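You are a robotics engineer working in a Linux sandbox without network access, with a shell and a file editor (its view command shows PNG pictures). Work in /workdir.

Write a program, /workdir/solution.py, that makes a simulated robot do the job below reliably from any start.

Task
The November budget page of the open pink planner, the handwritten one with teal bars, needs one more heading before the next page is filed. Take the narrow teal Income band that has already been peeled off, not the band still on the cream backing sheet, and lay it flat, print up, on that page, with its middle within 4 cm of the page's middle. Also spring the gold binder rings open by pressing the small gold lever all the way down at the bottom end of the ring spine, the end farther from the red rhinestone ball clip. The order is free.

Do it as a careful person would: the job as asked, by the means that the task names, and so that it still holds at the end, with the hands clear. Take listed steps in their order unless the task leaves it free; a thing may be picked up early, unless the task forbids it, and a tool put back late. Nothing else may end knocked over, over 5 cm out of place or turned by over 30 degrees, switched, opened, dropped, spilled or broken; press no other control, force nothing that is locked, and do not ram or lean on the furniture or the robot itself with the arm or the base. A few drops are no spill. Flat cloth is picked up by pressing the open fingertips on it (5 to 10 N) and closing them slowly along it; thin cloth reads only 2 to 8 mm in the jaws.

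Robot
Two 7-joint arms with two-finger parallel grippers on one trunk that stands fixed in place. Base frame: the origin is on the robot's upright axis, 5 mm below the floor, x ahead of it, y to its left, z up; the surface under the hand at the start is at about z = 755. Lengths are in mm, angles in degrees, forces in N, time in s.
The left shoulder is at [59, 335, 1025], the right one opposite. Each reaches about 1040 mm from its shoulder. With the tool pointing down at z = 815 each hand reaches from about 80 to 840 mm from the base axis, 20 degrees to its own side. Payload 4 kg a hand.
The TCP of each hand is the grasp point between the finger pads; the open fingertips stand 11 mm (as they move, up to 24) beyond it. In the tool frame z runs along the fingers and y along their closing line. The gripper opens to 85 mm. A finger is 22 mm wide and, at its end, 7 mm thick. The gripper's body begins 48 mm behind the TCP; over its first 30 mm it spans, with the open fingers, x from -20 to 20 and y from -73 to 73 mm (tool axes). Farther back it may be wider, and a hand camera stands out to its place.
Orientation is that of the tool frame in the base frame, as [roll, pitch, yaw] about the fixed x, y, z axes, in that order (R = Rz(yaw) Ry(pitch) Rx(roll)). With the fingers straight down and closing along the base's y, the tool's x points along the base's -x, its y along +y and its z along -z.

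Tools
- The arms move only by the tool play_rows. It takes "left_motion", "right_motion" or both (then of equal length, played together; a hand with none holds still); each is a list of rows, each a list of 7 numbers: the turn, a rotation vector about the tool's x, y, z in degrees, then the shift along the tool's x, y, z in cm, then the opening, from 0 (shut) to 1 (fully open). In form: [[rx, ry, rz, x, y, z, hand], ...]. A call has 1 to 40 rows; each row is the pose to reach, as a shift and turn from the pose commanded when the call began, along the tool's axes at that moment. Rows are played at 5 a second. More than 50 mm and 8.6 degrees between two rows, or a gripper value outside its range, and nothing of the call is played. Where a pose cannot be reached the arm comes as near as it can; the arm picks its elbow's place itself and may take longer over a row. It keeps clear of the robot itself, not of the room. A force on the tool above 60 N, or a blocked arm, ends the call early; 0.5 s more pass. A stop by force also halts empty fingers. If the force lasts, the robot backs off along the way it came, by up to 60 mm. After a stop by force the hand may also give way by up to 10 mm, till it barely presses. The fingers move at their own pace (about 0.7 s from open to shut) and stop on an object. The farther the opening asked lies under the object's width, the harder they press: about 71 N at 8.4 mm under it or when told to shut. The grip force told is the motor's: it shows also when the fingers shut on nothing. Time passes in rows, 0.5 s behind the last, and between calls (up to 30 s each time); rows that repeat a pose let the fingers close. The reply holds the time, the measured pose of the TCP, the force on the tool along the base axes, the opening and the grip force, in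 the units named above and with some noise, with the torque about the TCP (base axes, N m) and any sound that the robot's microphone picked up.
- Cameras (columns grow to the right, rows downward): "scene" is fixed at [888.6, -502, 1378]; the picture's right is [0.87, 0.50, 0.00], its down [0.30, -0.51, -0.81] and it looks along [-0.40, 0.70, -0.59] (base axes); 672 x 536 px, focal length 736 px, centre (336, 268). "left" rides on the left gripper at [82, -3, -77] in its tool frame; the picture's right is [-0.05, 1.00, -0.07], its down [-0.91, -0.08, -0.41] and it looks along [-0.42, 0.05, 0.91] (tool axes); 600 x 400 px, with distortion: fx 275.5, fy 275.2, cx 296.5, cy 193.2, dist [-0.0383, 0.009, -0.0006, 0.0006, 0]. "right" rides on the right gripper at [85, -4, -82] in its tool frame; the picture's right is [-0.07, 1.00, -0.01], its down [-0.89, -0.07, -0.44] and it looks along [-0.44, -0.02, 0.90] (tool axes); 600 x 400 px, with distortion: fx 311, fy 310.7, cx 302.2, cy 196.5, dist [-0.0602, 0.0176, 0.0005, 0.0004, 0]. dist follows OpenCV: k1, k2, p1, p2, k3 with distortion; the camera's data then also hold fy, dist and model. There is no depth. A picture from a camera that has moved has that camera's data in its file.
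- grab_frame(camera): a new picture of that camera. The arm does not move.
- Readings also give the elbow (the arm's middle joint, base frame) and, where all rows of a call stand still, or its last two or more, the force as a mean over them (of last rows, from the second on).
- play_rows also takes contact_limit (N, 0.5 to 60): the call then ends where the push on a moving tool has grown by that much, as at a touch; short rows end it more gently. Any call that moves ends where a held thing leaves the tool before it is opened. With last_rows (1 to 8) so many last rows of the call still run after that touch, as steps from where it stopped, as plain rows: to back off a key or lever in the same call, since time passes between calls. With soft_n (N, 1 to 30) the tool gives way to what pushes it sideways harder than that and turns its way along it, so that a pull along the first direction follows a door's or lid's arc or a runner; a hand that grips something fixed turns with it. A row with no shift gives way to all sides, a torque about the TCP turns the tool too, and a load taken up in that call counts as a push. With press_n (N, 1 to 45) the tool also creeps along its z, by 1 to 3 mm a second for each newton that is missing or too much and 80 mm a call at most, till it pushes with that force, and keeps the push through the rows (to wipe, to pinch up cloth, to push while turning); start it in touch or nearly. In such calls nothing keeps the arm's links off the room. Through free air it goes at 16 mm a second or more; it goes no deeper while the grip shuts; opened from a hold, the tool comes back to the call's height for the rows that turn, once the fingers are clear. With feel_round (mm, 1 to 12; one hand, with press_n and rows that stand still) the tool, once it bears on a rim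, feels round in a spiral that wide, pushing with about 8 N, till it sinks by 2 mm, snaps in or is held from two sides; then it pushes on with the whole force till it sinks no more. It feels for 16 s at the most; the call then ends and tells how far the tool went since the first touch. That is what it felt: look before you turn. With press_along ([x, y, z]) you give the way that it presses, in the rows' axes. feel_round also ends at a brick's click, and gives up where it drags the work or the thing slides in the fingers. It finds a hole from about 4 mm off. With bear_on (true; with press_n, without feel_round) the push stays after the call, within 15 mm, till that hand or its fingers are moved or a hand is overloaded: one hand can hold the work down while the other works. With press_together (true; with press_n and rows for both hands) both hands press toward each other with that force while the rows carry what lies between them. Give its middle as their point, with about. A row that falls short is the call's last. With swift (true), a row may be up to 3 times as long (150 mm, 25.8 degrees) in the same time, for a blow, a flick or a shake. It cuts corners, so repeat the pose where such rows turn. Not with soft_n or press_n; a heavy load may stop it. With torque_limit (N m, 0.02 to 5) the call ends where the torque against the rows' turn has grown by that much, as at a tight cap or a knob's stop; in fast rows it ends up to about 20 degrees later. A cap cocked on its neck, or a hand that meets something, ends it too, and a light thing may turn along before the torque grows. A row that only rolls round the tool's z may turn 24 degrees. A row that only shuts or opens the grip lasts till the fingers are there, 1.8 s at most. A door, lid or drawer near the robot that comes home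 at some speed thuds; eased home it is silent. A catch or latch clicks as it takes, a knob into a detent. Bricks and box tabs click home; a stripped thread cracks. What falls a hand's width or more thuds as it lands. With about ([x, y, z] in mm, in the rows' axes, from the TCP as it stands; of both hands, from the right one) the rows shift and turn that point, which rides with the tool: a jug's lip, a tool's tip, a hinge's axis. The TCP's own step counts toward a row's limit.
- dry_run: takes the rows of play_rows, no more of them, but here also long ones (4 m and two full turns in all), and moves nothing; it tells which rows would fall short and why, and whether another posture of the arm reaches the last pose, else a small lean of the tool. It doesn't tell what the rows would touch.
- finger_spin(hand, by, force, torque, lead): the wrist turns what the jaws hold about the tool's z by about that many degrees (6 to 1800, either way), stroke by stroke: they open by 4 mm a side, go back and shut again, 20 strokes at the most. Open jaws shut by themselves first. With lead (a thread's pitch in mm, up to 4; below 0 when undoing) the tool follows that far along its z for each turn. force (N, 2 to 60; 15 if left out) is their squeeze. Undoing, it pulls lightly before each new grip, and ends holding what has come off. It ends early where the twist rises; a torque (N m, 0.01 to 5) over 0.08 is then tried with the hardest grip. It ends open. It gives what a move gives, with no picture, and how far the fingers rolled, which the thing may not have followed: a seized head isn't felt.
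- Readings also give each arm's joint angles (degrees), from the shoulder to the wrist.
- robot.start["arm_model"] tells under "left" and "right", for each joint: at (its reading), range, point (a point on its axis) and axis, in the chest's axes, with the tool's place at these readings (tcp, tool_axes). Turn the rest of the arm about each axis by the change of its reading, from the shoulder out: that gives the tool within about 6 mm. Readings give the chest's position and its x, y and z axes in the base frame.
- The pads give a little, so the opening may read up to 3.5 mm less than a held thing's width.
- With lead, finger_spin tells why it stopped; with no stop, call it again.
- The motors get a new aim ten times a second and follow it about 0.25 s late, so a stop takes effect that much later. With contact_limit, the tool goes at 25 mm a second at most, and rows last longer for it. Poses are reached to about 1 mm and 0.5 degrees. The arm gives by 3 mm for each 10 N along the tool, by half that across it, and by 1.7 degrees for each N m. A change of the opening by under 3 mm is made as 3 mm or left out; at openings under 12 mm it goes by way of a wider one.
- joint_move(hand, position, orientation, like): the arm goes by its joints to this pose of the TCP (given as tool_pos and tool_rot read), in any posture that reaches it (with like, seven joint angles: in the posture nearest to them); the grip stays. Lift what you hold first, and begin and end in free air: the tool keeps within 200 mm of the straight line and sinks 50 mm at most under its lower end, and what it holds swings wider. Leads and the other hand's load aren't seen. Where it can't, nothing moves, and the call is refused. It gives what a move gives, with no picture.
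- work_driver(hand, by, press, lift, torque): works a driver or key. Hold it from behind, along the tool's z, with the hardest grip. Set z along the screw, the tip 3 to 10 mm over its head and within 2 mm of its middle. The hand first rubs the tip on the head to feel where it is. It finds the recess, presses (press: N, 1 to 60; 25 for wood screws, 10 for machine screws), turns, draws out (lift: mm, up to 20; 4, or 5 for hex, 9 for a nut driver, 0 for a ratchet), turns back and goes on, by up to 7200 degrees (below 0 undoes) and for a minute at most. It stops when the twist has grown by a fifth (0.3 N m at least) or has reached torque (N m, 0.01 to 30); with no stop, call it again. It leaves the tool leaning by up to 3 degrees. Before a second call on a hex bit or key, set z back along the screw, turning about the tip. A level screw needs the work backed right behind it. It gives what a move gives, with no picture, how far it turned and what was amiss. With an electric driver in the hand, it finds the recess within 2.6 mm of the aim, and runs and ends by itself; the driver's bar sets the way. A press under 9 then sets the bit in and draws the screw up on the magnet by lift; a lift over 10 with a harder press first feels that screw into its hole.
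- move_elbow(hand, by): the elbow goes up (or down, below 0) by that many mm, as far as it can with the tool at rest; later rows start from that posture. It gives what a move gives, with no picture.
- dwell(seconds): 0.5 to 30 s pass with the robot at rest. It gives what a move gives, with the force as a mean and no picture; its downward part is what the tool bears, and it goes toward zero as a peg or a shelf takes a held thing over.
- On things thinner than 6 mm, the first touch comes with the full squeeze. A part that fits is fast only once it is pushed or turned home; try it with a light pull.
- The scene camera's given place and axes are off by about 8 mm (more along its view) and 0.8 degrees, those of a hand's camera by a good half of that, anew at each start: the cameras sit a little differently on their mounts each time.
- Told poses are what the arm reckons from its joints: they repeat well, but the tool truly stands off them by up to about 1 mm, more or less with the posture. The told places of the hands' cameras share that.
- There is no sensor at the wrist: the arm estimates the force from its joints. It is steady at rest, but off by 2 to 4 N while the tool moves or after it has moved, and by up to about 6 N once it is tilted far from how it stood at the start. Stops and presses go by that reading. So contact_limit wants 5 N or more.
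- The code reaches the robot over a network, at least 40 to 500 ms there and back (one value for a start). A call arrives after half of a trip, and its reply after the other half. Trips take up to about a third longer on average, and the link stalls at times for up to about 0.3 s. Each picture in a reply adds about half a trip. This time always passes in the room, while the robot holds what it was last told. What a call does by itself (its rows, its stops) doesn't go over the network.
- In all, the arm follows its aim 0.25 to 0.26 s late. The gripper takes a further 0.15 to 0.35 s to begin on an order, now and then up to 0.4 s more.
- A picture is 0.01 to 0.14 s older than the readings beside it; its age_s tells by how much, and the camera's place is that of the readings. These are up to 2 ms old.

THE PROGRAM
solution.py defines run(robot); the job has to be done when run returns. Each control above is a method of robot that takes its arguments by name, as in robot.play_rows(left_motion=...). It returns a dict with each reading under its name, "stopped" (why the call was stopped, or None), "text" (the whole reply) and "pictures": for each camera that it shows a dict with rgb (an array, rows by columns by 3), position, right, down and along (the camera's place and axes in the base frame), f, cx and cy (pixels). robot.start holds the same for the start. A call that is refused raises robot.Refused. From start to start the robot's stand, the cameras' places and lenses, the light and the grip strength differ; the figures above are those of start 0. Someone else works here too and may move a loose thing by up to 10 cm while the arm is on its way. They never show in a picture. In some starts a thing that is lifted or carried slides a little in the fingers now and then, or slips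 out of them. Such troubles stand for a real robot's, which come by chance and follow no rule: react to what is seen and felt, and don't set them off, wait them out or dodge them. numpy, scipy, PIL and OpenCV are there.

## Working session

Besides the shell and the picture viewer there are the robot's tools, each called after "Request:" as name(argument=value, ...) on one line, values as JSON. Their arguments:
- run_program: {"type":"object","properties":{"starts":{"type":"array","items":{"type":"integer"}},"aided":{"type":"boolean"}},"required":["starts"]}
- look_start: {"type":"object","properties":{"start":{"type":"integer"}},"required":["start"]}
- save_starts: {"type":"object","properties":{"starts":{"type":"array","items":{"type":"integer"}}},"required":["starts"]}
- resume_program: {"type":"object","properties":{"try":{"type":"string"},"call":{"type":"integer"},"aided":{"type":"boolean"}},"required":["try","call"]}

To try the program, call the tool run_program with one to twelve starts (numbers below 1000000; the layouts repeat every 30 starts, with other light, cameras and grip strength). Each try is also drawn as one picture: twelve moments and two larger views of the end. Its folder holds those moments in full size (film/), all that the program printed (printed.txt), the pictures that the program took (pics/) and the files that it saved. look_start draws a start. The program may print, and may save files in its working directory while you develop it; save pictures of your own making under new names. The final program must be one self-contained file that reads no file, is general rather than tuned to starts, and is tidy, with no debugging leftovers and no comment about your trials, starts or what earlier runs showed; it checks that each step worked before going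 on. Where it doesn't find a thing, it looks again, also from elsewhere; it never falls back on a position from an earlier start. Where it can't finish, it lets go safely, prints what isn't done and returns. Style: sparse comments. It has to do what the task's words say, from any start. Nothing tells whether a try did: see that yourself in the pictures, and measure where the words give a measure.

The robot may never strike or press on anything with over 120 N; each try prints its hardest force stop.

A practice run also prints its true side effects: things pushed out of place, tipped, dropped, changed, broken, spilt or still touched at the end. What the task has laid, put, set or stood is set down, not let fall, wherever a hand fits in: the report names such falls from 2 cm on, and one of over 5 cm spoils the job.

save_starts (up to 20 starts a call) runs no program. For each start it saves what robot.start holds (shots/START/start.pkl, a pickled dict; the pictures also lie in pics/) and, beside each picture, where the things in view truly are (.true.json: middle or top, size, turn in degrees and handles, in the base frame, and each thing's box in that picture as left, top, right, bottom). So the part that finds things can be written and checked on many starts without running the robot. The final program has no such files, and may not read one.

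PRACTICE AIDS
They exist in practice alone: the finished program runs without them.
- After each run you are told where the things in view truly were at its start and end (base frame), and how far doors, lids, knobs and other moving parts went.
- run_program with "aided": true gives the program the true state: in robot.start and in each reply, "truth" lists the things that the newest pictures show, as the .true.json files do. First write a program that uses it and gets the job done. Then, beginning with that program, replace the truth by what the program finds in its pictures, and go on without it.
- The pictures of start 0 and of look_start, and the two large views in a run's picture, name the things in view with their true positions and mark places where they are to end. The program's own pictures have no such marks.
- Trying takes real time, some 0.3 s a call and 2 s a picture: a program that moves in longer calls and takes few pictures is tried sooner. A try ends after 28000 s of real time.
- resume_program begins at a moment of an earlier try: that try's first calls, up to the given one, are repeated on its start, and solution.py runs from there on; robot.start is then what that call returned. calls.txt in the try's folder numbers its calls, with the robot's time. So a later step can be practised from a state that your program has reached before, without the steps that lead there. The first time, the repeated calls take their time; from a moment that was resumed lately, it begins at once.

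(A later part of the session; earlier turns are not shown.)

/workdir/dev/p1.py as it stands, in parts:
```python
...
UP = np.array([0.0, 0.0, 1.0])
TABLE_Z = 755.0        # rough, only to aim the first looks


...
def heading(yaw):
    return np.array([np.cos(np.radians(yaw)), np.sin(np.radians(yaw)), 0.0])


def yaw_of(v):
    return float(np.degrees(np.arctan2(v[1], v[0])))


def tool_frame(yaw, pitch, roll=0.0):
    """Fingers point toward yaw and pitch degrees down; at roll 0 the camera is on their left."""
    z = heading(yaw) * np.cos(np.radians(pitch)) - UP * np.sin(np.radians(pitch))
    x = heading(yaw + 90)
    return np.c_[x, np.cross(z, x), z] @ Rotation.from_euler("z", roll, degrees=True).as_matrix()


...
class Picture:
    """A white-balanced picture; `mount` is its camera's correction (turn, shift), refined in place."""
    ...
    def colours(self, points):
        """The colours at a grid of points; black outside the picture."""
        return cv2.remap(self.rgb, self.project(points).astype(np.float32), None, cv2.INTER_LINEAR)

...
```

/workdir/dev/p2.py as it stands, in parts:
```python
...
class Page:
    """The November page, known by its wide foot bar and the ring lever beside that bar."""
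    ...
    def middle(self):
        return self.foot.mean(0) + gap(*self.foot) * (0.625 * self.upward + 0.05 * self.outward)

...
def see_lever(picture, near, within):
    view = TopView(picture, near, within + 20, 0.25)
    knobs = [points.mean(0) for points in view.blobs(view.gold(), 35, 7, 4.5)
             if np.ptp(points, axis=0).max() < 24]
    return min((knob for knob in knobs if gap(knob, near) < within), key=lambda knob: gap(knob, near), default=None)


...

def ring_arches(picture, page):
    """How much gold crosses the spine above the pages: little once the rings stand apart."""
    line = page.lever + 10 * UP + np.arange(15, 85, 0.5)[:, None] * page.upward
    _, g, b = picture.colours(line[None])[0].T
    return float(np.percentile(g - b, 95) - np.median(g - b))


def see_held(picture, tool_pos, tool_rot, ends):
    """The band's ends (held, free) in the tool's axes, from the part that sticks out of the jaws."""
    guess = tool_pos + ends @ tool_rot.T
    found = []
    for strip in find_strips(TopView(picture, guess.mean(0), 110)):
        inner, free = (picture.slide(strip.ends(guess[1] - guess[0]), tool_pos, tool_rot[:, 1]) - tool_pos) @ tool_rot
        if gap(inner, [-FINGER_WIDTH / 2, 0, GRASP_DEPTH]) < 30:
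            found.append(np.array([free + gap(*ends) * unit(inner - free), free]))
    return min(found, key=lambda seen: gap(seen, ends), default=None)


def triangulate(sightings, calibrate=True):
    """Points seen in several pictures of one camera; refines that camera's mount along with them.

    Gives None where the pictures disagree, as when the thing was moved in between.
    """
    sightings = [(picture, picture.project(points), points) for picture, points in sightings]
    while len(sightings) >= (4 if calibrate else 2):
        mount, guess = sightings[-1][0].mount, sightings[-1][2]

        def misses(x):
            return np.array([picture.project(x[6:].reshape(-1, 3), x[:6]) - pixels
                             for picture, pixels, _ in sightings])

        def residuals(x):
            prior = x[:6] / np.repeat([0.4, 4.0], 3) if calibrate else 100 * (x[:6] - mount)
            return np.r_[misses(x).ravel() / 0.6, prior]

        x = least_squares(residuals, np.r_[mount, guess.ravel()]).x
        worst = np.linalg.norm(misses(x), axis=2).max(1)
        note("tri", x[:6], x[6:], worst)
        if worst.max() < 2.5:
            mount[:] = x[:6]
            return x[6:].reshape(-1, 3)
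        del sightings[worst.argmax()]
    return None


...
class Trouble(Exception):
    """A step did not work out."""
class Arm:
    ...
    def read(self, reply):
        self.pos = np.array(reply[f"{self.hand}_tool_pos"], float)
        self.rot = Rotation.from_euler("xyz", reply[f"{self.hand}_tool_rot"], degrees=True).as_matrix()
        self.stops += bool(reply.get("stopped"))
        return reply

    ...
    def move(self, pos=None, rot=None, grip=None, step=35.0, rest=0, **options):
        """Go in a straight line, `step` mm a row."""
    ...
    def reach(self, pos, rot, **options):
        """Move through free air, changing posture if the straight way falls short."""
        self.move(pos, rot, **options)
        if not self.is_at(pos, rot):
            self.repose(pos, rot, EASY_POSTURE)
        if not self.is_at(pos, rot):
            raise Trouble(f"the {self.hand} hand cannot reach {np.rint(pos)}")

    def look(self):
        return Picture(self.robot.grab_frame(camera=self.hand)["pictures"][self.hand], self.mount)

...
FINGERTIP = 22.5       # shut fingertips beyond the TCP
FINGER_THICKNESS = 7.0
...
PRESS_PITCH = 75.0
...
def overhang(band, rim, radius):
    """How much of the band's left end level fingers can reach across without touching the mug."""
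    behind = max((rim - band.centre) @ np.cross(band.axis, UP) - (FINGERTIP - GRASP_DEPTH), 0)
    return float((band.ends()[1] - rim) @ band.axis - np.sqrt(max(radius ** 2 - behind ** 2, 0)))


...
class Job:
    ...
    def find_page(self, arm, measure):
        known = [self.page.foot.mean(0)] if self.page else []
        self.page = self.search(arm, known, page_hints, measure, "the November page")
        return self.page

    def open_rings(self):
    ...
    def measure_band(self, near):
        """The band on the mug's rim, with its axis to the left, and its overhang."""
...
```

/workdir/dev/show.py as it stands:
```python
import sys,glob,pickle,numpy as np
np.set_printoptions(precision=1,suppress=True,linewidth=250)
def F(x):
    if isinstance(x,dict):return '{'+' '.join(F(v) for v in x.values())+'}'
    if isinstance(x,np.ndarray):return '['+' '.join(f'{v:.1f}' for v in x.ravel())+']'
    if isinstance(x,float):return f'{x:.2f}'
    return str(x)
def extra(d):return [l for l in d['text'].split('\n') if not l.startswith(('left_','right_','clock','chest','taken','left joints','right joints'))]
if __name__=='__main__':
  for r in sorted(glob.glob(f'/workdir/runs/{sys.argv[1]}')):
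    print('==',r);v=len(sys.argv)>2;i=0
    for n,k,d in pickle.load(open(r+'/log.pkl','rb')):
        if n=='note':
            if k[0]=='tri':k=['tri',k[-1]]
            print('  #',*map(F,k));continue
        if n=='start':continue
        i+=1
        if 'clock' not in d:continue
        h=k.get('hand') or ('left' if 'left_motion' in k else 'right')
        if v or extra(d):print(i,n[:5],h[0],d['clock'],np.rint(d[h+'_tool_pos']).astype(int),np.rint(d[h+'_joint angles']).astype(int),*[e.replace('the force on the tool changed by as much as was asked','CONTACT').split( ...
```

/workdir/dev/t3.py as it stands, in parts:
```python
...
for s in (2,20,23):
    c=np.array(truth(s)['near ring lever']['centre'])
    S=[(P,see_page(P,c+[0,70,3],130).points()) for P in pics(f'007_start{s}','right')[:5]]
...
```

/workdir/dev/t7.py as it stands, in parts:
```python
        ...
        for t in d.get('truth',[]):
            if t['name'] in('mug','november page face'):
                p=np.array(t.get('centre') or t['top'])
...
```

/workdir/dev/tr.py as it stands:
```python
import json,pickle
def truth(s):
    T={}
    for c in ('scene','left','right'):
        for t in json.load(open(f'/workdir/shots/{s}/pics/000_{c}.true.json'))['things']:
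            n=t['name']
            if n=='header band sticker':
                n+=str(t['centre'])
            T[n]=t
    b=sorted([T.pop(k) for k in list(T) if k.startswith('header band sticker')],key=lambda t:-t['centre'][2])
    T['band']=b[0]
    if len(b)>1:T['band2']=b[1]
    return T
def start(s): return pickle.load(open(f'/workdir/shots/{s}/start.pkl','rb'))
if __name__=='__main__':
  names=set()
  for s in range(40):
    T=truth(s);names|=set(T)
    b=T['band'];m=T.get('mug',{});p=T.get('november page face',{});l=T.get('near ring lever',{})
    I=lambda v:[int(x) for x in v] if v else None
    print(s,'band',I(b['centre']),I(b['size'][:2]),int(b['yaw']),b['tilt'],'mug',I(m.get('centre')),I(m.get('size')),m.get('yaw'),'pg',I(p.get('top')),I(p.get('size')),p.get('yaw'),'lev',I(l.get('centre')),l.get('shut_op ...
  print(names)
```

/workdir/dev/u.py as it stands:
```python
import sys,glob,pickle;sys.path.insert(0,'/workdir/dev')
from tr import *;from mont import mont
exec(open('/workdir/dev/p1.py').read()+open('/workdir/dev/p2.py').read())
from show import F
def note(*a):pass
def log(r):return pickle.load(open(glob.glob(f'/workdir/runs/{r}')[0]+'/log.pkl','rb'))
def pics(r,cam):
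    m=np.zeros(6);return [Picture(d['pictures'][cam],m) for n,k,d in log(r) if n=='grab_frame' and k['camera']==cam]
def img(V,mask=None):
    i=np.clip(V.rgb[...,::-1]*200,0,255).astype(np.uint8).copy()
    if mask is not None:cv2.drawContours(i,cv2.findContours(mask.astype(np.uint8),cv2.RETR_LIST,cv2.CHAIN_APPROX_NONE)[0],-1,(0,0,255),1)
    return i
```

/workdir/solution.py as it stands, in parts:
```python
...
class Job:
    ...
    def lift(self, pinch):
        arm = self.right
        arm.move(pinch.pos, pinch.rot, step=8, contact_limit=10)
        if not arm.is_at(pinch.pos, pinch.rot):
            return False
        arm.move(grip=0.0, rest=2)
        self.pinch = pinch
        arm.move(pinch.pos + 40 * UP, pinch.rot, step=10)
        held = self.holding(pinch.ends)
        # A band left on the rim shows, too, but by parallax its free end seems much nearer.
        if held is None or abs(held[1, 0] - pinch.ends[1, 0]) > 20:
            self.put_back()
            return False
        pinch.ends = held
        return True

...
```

```bash
cd /workdir; ls runs | tail -3; sed -i 's/pinch.ends\[1, 0\]) > 20:/pinch.ends[1, 0]) > 12:/' dev/p2.py; sed -n '/^# -* motion/,$p' dev/p2.py
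```

```text
012_start12
012_start18
012_start28
# ---------------------------------------------------------------- motion

class Trouble(Exception):
    """A step did not work out."""


class Arm:
    def __init__(self, robot, hand):
        self.robot, self.hand = robot, hand
        self.mount = np.zeros(6)
        self.stops = 0
        self.read(robot.start)
        self.grip = min(robot.start[f"{hand}_grip_width"] / 85, 1.0)
        self.shoulder = np.add(robot.start["chest position"], robot.start["arm_model"][hand]["point"][1])
        place, axes = Picture(robot.start["pictures"][hand], self.mount).pose()
        self.eye = self.rot.T @ (place - self.pos)
        self.sight = self.rot.T @ axes @ unit([0, -0.18, 1])    # a line of sight clear of the fingers

    def read(self, reply):
        self.pos = np.array(reply[f"{self.hand}_tool_pos"], float)
        self.rot = Rotation.from_euler("xyz", reply[f"{self.hand}_tool_rot"], degrees=True).as_matrix()
        self.stops += bool(reply.get("stopped"))
        return reply

    def is_at(self, pos, rot):
        return gap(pos, self.pos) < 5 and Rotation.from_matrix(rot.T @ self.rot).magnitude() < np.radians(2.5)

    def move(self, pos=None, rot=None, grip=None, step=35.0, rest=0, **options):
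        """Go in a straight line, `step` mm a row."""
        shift = np.zeros(3) if pos is None else self.rot.T @ (pos - self.pos)
        turn = np.zeros(3) if rot is None else Rotation.from_matrix(self.rot.T @ rot).as_rotvec(degrees=True)
        self.grip = self.grip if grip is None else grip
        count = int(np.clip(np.ceil(max(np.linalg.norm(shift) / step, np.linalg.norm(turn) / 7.5)), 1, 40 - rest))
        rows = [np.r_[turn * k / count, shift * k / count / 10, self.grip].tolist() for k in range(1, count + 1)]
        return self.read(self.robot.play_rows(**{f"{self.hand}_motion": rows + rows[-1:] * rest}, **options))

    def repose(self, pos, rot, posture):
        """Go through free air into the posture nearest to the given joint angles."""
        try:
            self.read(self.robot.joint_move(
                hand=self.hand, position=pos.tolist(), like=[float(angle) for angle in posture],
                orientation=Rotation.from_matrix(rot).as_euler("xyz", degrees=True).tolist()))
        except self.robot.Refused as why:
            note("refused", str(why))
            self.move(pos, rot)

    def reach(self, pos, rot, **options):
        """Move through free air, changing posture if the straight way falls short."""
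        self.move(pos, rot, **options)
        if not self.is_at(pos, rot):
            self.repose(pos, rot, EASY_POSTURE)
        if not self.is_at(pos, rot):
            raise Trouble(f"the {self.hand} hand cannot reach {np.rint(pos)}")

    def look(self):
        return Picture(self.robot.grab_frame(camera=self.hand)["pictures"][self.hand], self.mount)

    def face(self, target, distance, pitch, roll, swing=0.0, repose=False):
        """Aim the hand's camera at target, turned by `swing` off the line from the shoulder."""
        rot = tool_frame(yaw_of(target - self.shoulder) + swing, pitch, roll)
        pos = target - rot @ (self.eye + distance * self.sight)
        if repose:
            twist = roll - 90 if self.hand == "left" else 90 - roll
            self.repose(pos, rot, EASY_POSTURE[:6] + [twist])
        self.move(pos, rot, grip=1.0)


# ---------------------------------------------------------------- the job

FINGERTIP = 22.5       # shut fingertips beyond the TCP
FINGER_THICKNESS = 7.0
FINGER_WIDTH = 22.0
GRASP_DEPTH = 12.0     # the band's centre line beyond the TCP
PINCH_OPENING = 0.35
CARRY_HEIGHT = 115.0   # over the rim, for the gripper's body to clear the mug
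LAY_PITCH = 52.0
PRESS_PITCH = 75.0
EASY_POSTURE = [15, 45, -25, 80, 20, 50, 0]
LEVEL_POSTURE = [60, 55, -25, 110, 110, 90, -65]
SEARCH_SPOTS = [(600, 50), (750, -150), (750, 200), (450, 250), (450, -150)]


@dataclass
class Pinch:
    """The tool's pose at the rim, and the band's ends (held, free) in the tool's axes."""
    pos: np.ndarray
    rot: np.ndarray
    ends: np.ndarray


def overhang(band, rim, radius):
    """How much of the band's left end level fingers can reach across without touching the mug."""
    behind = max((rim - band.centre) @ np.cross(band.axis, UP) - (FINGERTIP - GRASP_DEPTH), 0)
    return float((band.ends()[1] - rim) @ band.axis - np.sqrt(max(radius ** 2 - behind ** 2, 0)))


def plan_pinch(band, room):
    free, end = band.ends()
    forward = np.cross(band.axis, UP)
    rot = tool_frame(yaw_of(forward), 0)
    pos = end - min(room - FINGER_WIDTH / 2 - 6, 16) * band.axis - GRASP_DEPTH * forward
    return Pinch(pos + 1.5 * UP, rot, (np.array([end, free]) - pos) @ rot)


def plan_laying(page, ends):
    """The tool's pose with its fingertips on the page and the band level over the page's middle."""
    x, _, z = ends[0] - ends[1]
    skew = np.clip(np.degrees(np.arctan2(z, x)), -25, 25)
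    rot = tool_frame(yaw_of(page.upward), LAY_PITCH) @ Rotation.from_euler("y", skew, degrees=True).as_matrix()
    pos = page.middle - 2 * page.upward - rot @ ends.mean(0)
    pos[2] = page.middle[2] + abs(rot[2]) @ [FINGER_WIDTH / 2, FINGER_THICKNESS, FINGERTIP]
    return pos, rot


class Job:
    def __init__(self, robot):
        self.robot = robot
        self.left, self.right = Arm(robot, "left"), Arm(robot, "right")
        self.first_pictures = [Picture(data, np.zeros(6)) for data in robot.start["pictures"].values()]
        self.page = None
        self.pinch = None      # set while the right jaws may hold the band

    def search(self, arm, known, hints, measure, what):
        """Follow up hints from the first pictures, then from new ones taken from elsewhere."""
        def looks():
            yield known or hints(self.first_pictures)
            yield hints([Picture(self.robot.grab_frame(camera="scene")["pictures"]["scene"], np.zeros(6)), arm.look()])
            for x, y in SEARCH_SPOTS:
                arm.face(np.array([x, y, TABLE_Z]), 400, 65, 90)
                yield hints([arm.look()])

        for places in looks():
            found = measure(places[0]) if places else None
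            if found:
                return found
        raise Trouble(f"{what} was not found")

    def park(self, arm):
        """Lift the hand and take it to its own side."""
        arm.move(arm.pos + UP * max(TABLE_Z + 250 - arm.pos[2], 0))
        side = np.sign(arm.shoulder[1])
        arm.move(np.array([520, 330 * side, TABLE_Z + 270]), tool_frame(0, 70, 90 + 60 * side), grip=1.0)

    def measure_page(self, near):
        arm, sightings = self.right, []
        arm.face(near, 320, 60, -40)
        for view in [None, (240, 70, -30), (230, 55, 30, -20), (220, 68, 100), (240, 60, 170, 15)]:
            if view:
                arm.face(0.7 * near + 0.3 * page.lever, *view)
            picture = arm.look()
            seen = see_page(picture, near)
            if seen:
                page, near = seen, seen.foot.mean(0)
                sightings.append((picture, page.points()))
            elif not sightings:
                return None
        points = triangulate(sightings)
        return None if points is None else Page(points[:2], points[2])

    def find_page(self, arm, measure):
        known = [self.page.foot.mean(0)] if self.page else []
        self.page = self.search(arm, known, page_hints, measure, "the November page")
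        return self.page

    def open_rings(self):
        arm, forces = self.right, [18, 30, 45]
        for _ in range(5):
            page = self.find_page(arm, self.measure_page)
            note("page", page.lever, page.middle)
            # The fingertips' far edge goes just past the lever's middle, short of the pages.
            rot = tool_frame(yaw_of(page.upward), PRESS_PITCH)
            touch = page.lever + 2 * page.upward - rot @ [0, FINGER_THICKNESS, FINGERTIP]
            hover = touch + 60 * UP - 15 * page.upward
            arm.reach(hover, rot, grip=0.0)
            before = arm.look()
            if see_lever(before, page.lever, 2.5) is None:
                continue
            if not arm.move(touch + 9 * UP, rot, step=5, contact_limit=10)["stopped"]:
                arm.move(touch - 22 * UP, rot, step=1.2, contact_limit=forces.pop(0))
            arm.move(hover, rot, step=15)
            after = arm.look()
            note("arches", ring_arches(before, page), ring_arches(after, page), see_lever(after, page.lever - 4 * UP, 5))
            if see_lever(after, page.lever - 4 * UP, 5) is not None and ring_arches(after, page) < 0.08:
                return
            if not forces:
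                break
        raise Trouble("the rings did not spring open")

    def measure_band(self, near):
        """The band on the mug's rim, with its axis to the left, and its overhang."""
        arm, sightings = self.left, []
        arm.face(near, 310, 70, 210, repose=True)
        for view in [None, (210, 75, 200), (200, 60, 120, 20), (200, 80, 20), (290, 52, 90, -45)]:
            if view:
                arm.face(near, *view)
            picture = arm.look()
            seen = see_strip(picture, near, 60 if sightings else 130)
            if seen:
                toward = sightings[0][1][1] - sightings[0][1][0] if sightings else None
                near, width = seen.centre, seen.width
                sightings.append((picture, seen.ends(toward)))
            elif not sightings:
                return None
        ends = triangulate(sightings)
        if ends is None:
            return None
        right_end, left_end = sorted(ends, key=lambda end: end[1])
        band = Bar(ends.mean(0), heading(yaw_of(left_end - right_end)), gap(*ends), width)
        rim, radius, score = find_rim([picture for picture, _ in sightings], band.centre)
        note("band", band.centre, yaw_of(band.axis), band.length, rim, radius, overhang(band, rim, radius), score)
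        return (band, overhang(band, rim, radius)) if score > 0.6 else None

    def band_in_place(self, band):
        seen = see_strip(self.left.look(), band.centre)
        return seen is not None and abs(seen.ends(band.axis) - band.ends()).max() < 3

    def holding(self, ends):
        """The band's ends in the right tool's axes, or None if it shows from neither of two places."""
        held = see_held(self.left.look(), self.right.pos, self.right.rot, ends)
        if held is None:
            self.left.move(self.left.pos + [40, 0, 40])
            held = see_held(self.left.look(), self.right.pos, self.right.rot, ends)
        note("held", ends, held)
        return held

    def slide_out(self, band, by):
        """Push the band lengthwise by its right end till its left end sticks out far enough."""
        arm, rot = self.left, tool_frame(yaw_of(-band.axis), 90)
        touch = band.ends()[0] - 5 * UP - FINGER_THICKNESS * band.axis + FINGERTIP * UP
        arm.reach(touch - 8 * band.axis + 45 * UP, rot, grip=0.0)
        if not arm.move(touch - 8 * band.axis, rot, step=5, contact_limit=8)["stopped"]:
            arm.move(touch + by * band.axis, rot, step=2, contact_limit=8)
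            arm.move(arm.pos - 5 * band.axis, rot)
        arm.move(arm.pos + 150 * UP, rot)

    def take_band(self):
        """Pinch the end that overhangs the mug by its faces, and lift it."""
        arm, known = self.right, []
        for _ in range(5):
            self.park(arm)
            band, room = self.search(self.left, known, band_hints, self.measure_band, "the peeled band")
            known = [band.centre]
            if room < 15:
                self.slide_out(band, 28 - room)
                continue
            pinch = plan_pinch(band, room)
            ready = pinch.pos - 50 * pinch.rot[:, 2]
            arm.repose(ready + 120 * UP - 60 * pinch.rot[:, 0], tool_frame(yaw_of(pinch.rot[:, 2]), 20), LEVEL_POSTURE)
            arm.move(ready + 60 * UP, pinch.rot, grip=PINCH_OPENING)
            if self.band_in_place(band):
                arm.move(ready, pinch.rot, step=15)
                if self.band_in_place(band) and self.lift(pinch):
                    return
                arm.move(ready, pinch.rot, step=8)
                arm.move(ready + 60 * UP, pinch.rot, step=15)
            self.park(self.left)
        raise Trouble("the band could not be taken")

    def lift(self, pinch):
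        arm = self.right
        arm.move(pinch.pos, pinch.rot, step=8, contact_limit=10)
        if not arm.is_at(pinch.pos, pinch.rot):
            return False
        arm.move(grip=0.0, rest=2)
        self.pinch = pinch
        arm.move(pinch.pos + 40 * UP, pinch.rot, step=10)
        held = self.holding(pinch.ends)
        # A band left on the rim shows, too, but by parallax its free end seems much nearer.
        if held is None or abs(held[1, 0] - pinch.ends[1, 0]) > 12:
            self.put_back()
            return False
        pinch.ends = held
        return True

    def put_back(self):
        """Open the jaws only down at the rim, so that a band in them cannot fall."""
        arm, pinch = self.right, self.pinch
        if gap(arm.pos, pinch.pos) > 50:
            arm.move(np.r_[arm.pos[:2], pinch.pos[2] + CARRY_HEIGHT])
            arm.move(pinch.pos + CARRY_HEIGHT * UP, pinch.rot)
        arm.move(pinch.pos, pinch.rot, step=8, contact_limit=10)
        arm.move(grip=PINCH_OPENING, rest=2)
        self.pinch = None
        arm.move(arm.pos - 50 * pinch.rot[:, 2], step=8)

    def watch_page(self, near):
        """Look across the page from its outer edge; gives it as it lies now."""
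        page = self.page
        near = np.r_[near[:2], page.middle[2]]
        target = near + 45 * page.upward + 30 * UP
        self.left.face(target, 340, 45, 90, yaw_of(-page.outward) - yaw_of(target - self.left.shoulder))
        bars = foot_bars(self.left.look(), near)
        return page.moved_to(min(bars, key=lambda bar: gap(bar.centre, near))) if bars else None

    def carry_band(self):
        """Bring the band level before the page; False if it was lost on the way."""
        arm, pinch = self.right, self.pinch
        stops = arm.stops + self.left.stops
        self.find_page(self.left, self.watch_page)
        arm.move(pinch.pos + CARRY_HEIGHT * UP, step=20)
        for _ in range(4):
            pos, rot = plan_laying(self.page, pinch.ends)
            arm.reach(pos + 120 * UP - 110 * self.page.upward, rot)
            self.find_page(self.left, self.watch_page)
            held = self.holding(pinch.ends)
            if held is not None:
                pinch.ends = held
            elif arm.stops + self.left.stops > stops:
                self.pinch = None
                return False
            if gap(plan_laying(self.page, pinch.ends)[0], pos) < 10:
                return True
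        raise Trouble("the band or the page keeps shifting")

    def lay_band(self):
        """Lower the fingertips onto the page, let the band slide off them, and draw back."""
        arm, page = self.right, self.page
        pos, rot = plan_laying(page, self.pinch.ends)
        arm.move(pos + 23 * UP, rot, step=20)
        for limit in (6, 9, 12):
            arm.move(pos - 10 * UP, rot, step=1.5, contact_limit=limit)
            note("down", arm.pos - pos)
            if gap(arm.pos[:2], pos[:2]) < 10 and arm.pos[2] < pos[2] + 6:
                break
            arm.move(arm.pos + 3 * UP)
        else:
            raise Trouble("the fingers do not get down to the page")
        arm.move(arm.pos + 3 * UP)
        arm.move(grip=0.16, rest=3)
        self.pinch = None
        arm.move(arm.pos - 25 * page.upward + 5 * UP, step=5)
        arm.move(pos + 120 * UP - 110 * page.upward, rot)

    def band_on_page(self):
        """Its back is white, so a whole teal strip lies print up. The page's own bars are farther out."""
        self.find_page(self.left, self.watch_page)
        band = see_strip(self.left.look(), self.page.middle, 35)
        if band is None:
            self.park(self.right)
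            self.left.face(self.page.middle, 260, 70, 90)
            band = see_strip(self.left.look(), self.page.middle, 35)
        note("laid", band)
        return band is not None

    def place_band(self):
        if self.page is None:
            raise Trouble("the November page was not found")
        for _ in range(3):
            self.take_band()
            if self.carry_band():
                self.lay_band()
            if self.band_on_page():
                return
            self.park(self.left)
        raise Trouble("it did not come to lie there")

    def clear_hands(self):
        self.park(self.left)
        if self.pinch:
            self.put_back()
        self.park(self.right)


def run(robot):
    job = Job(robot)
    for step, what in [(job.open_rings, "opening the rings"), (job.place_band, "laying the band on the page"),
                       (job.clear_hands, "clearing the hands")]:
        try:
            step()
        except (Trouble, robot.Refused) as why:
            print(f"Not done: {what} ({why})")
        else:
            print(f"Done: {what}")
```

```bash
cd /workdir/dev; python3 - <<'E'
from u import *
import re
out=[]
for r in sorted(glob.glob('/workdir/runs/01[012]_*')+glob.glob('/workdir/runs/009_*')):
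    L=pickle.load(open(r+'/log.pkl','rb'))
    lv=[k[1] for n,k,d in L if n=='note' and k[0]=='page'][0]
    tl=next(t for n,k,d in L if n!='note' for t in d.get('truth',[]) if t['name']=='near ring lever')
    pg=next(t for n,k,d in L if n!='note' for t in d.get('truth',[]) if t['name']=='november page face')
    up=heading(pg['yaw']+90);e=lv-np.array(tl['handles'][0])
    for n,k,d in L:
        if n=='play_rows' and k.get('contact_limit',0)>=18:
            out.append(f"{r.split('/')[-1].replace('start','')}: err up {e@up:.1f} side {e@np.cross(UP,up):.1f} z {e[2]:.1f} row {re.findall(r'row (\d+)',d['text'])}/{len(k['right_motion'])} {'click' in d['text']}")
print('\n'.join(out))
E
```

```text
009_1: err up 1.9 side -0.3 z -0.9 row ['17']/26 True
009_3: err up 1.4 side 0.9 z -0.7 row ['18']/27 True
009_4: err up 1.9 side -0.7 z -1.1 row ['20']/27 True
009_5: err up 0.7 side -0.4 z 0.1 row ['20']/26 True
009_6: err up 1.3 side -0.6 z -1.3 row ['18']/26 True
009_7: err up 1.5 side -0.3 z -0.6 row ['18']/26 True
009_8: err up 2.2 side -0.1 z -2.8 row ['19']/27 True
009_9: err up 1.8 side -0.3 z -1.5 row ['18']/27 True
010_10: err up 2.4 side 0.5 z -1.4 row ['18']/26 True
010_11: err up 2.4 side -1.4 z -2.7 row ['18']/26 True
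010_12: err up 1.7 side -1.2 z -1.6 row ['18']/26 True
010_13: err up 2.6 side -0.7 z -2.0 row ['16']/25 True
010_14: err up 0.8 side -0.3 z -1.0 row ['19']/26 True
010_15: err up 2.7 side 0.7 z -2.2 row ['18']/26 True
010_16: err up -0.1 side -1.3 z -2.5 row ['17']/26 True
010_17: err up 1.7 side 0.4 z -1.1 row ['19']/26 True
010_18: err up 2.2 side 1.0 z -2.2 row ['19']/26 True
010_19: err up 2.8 side 0.4 z -1.0 row ['18']/26 True
010_21: err up 2.4 side 0.3 z 0.6 row ['21']/26 True
010_9: err up 1.9 side -0.3 z -1.9 row ['18']/27 True
011_12026: err up 2.1 side -0.5 z -1.2 row ['18']/27 True
011_15027: err up 1.6 side 1.0 z 1.1 row ['20']/26 True
011_18028: err up 1.1 side -2.3 z -1.0 row ['20']/27 True
011_21029: err up 0.9 side -2.2 z -0.8 row ['20']/26 True
011_300002: err up 0.8 side -0.8 z -0.8 row ['19']/27 True
011_3022: err up 3.5 side 0.4 z -1.3 row ['17']/26 True
011_450020: err up 1.2 side 0.6 z -0.0 row ['20']/26 True
011_600023: err up 1.1 side -0.3 z -0.7 row ['22']/27 True
011_6024: err up 1.1 side 0.5 z -2.0 row ['19']/27 True
011_9025: err up 0.9 side -0.7 z -0.7 row ['19']/26 True
012_10: err up 2.5 side -0.1 z -2.3 row ['15']/26 True
012_11: err up 1.5 side -0.7 z -0.8 row ['17']/26 True
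012_12: err up 2.0 side -1.3 z -2.2 row ['17']/26 True
012_18: err up 2.3 side 0.9 z -2.5 row ['21']/27 True
012_28: err up 1.3 side 2.0 z 0.6 row ['21']/27 True
```

```bash
cd /workdir/dev; python3 - <<'E'
s=open('p2.py').read()
def rep(a,b):
    global s
    assert s.count(a)==1,(s.count(a),a)
    s=s.replace(a,b)
a=s.index("def ring_arches(");b=s.index("def see_held(")
s=s[:a]+'''def rings_open(picture, lever, upward):
    """True where no gold arches cross the spine any more, above the pressed lever near `lever`."""
    lever = see_lever(picture, lever, 15)
    if lever is None:
        return False
    line = lever + (LEVER_TRAVEL + 10) * UP + np.arange(15, 85, 0.5)[:, None] * upward
    _, g, b = picture.colours(line[None])[0].T
    note("arches", float(np.percentile(g - b, 95) - np.median(g - b)), 0)
    return np.percentile(g - b, 95) - np.median(g - b) < 0.08


'''+s[b:]
a=s.index("    def open_rings(");b=s.index("    def measure_band(")
s=s[:a]+'''    def open_rings(self):
        arm, presses = self.right, 0
        for _ in range(6):
            page = self.find_page(arm, self.measure_page)
            note("page", page.lever, page.middle)
            # The fingertips' far edge goes just past the lever's middle, short of the pages.
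            rot = tool_frame(yaw_of(page.upward), PRESS_PITCH)
            touch = page.lever + 2 * page.upward - rot @ [0, FINGER_THICKNESS, FINGERTIP]
            hover = touch + 60 * UP - 15 * page.upward
            arm.reach(hover, rot, grip=0.0)
            picture = arm.look()
            if see_lever(picture, page.lever, 2.5) is None:
                continue
            if presses and rings_open(picture, page.lever, page.upward):
                return
            if presses == len(PRESS_FORCES):
                break
            if not arm.move(touch + 9 * UP, rot, step=5, contact_limit=10)["stopped"]:
                arm.move(touch - 22 * UP, rot, step=1.2, contact_limit=PRESS_FORCES[presses])
                presses += 1
            arm.move(hover, rot, step=15)
            if presses and rings_open(arm.look(), page.lever - LEVER_TRAVEL * UP, page.upward):
                return
        raise Trouble("the rings did not spring open")

'''+s[b:]
rep('''        return (band, overhang(band, rim, radius)) if score > 0.6 else None
''','''        on_mug = score > 0.6 and band.centre[2] > self.page.middle[2] + 45
        return (band, overhang(band, rim, radius)) if on_mug else None
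''')
rep("def triangulate(sightings, calibrate=True):","def triangulate(sightings):")
rep("(4 if calibrate else 2)","4")
rep('''            prior = x[:6] / np.repeat([0.4, 4.0], 3) if calibrate else 100 * (x[:6] - mount)
            return np.r_[misses(x).ravel() / 0.6, prior]
''','''            return np.r_[misses(x).ravel() / 0.6, x[:6] / np.repeat([0.4, 4.0], 3)]
''')
a=s.index("FINGERTIP = 22.5");b=s.index("@dataclass\nclass Pinch")
consts=s[a:b].rstrip()+"\n";s=s[:a]+s[b:]
consts=consts.replace("PRESS_PITCH = 75.0\n","PRESS_PITCH = 75.0\nPRESS_FORCES = [18, 30, 45]\nLEVER_TRAVEL = 4.0\n")
open('p2.py','w').write(s)
p=open('p1.py').read()
k="TABLE_Z = 755.0        # rough, only to aim the first looks\n"
p=p.replace(k,"TABLE_Z = 755.0        # rough, only for first looks and parking\n"+consts)
open('p1.py','w').write(p)
E
cat > t8.py <<'E'
from u import *
import u
val=[]
def note(*a):
    if a[0]=='arches':val.append(a[1])
u.note=note
rows=[]
for r in sorted(glob.glob('/workdir/runs/01[012]_*')+glob.glob('/workdir/runs/009_*')):
    L=pickle.load(open(r+'/log.pkl','rb'))
    tri=[k for n,k,d in L if n=='note' and k[0]=='tri'][0];pts=tri[2].reshape(-1,3);pg=Page(pts[:2],pts[2])
    P=[Picture(d['pictures']['right'],tri[1]) for n,k,d in L if n=='grab_frame' and k['camera']=='right'][-2:]
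    val.clear()
    res=[rings_open(P[0],pg.lever,pg.upward),rings_open(P[0],pg.lever-4*UP,pg.upward),rings_open(P[1],pg.lever-4*UP,pg.upward)]
    rows.append(list(val))
    if res!=[False,False,True]:print(r,res,val)
rows=np.array(rows);print('shut(remeasured) shut(after press) open: min',np.round(rows.min(0),3).tolist(),'max',np.round(rows.max(0),3).tolist())
E
python3 t8.py
```

```text
shut(remeasured) shut(after press) open: min [0.229, 0.231, 0.004] max [0.389, 0.391, 0.016]
```

```bash
cd /workdir; cat > dev/build.sh <<'E'
cd /workdir; cat dev/p1.py dev/p2.py | grep -v '^ *note(' > solution.py
python3 -c "import solution" && ! grep -n 'note(\|pickle\|truth\|open("' solution.py; awk 'length>120{print FILENAME": long line "FNR}' solution.py; wc -l solution.py
E
sh dev/build.sh; sed -n 1,32p solution.py; grep -n '#' solution.py | sed -n 5,30p
```

```text
718 solution.py
"""Open the planner's rings by their lever and lay the peeled teal band on the November page."""
from dataclasses import dataclass

import cv2
import numpy as np
from scipy.optimize import least_squares
from scipy.spatial.transform import Rotation

UP = np.array([0.0, 0.0, 1.0])
TABLE_Z = 755.0        # rough, only for first looks and parking
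FINGERTIP = 22.5       # shut fingertips beyond the TCP
FINGER_THICKNESS = 7.0
FINGER_WIDTH = 22.0
GRASP_DEPTH = 12.0     # the band's centre line beyond the TCP
PINCH_OPENING = 0.35
CARRY_HEIGHT = 115.0   # over the rim, for the gripper's body to clear the mug
LAY_PITCH = 52.0
PRESS_PITCH = 75.0
PRESS_FORCES = [18, 30, 45]
LEVER_TRAVEL = 4.0
EASY_POSTURE = [15, 45, -25, 80, 20, 50, 0]
LEVEL_POSTURE = [60, 55, -25, 110, 110, 90, -65]
SEARCH_SPOTS = [(600, 50), (750, -150), (750, 200), (450, 250), (450, -150)]


def unit(v):
    return np.asarray(v) / np.linalg.norm(v)


def gap(a, b):
    return float(np.linalg.norm(a - b))

49:# ---------------------------------------------------------------- vision
268:    foot: np.ndarray      # the bar's ends: at the spine, at the outer edge
363:# ---------------------------------------------------------------- motion
379:        self.sight = self.rot.T @ axes @ unit([0, -0.18, 1])    # a line of sight clear of the fingers
429:# ---------------------------------------------------------------- the job
469:        self.pinch = None      # set while the right jaws may hold the band
517:            # The fingertips' far edge goes just past the lever's middle, short of the pages.
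615:        # A band left on the rim shows, too, but by parallax its free end seems much nearer.
```

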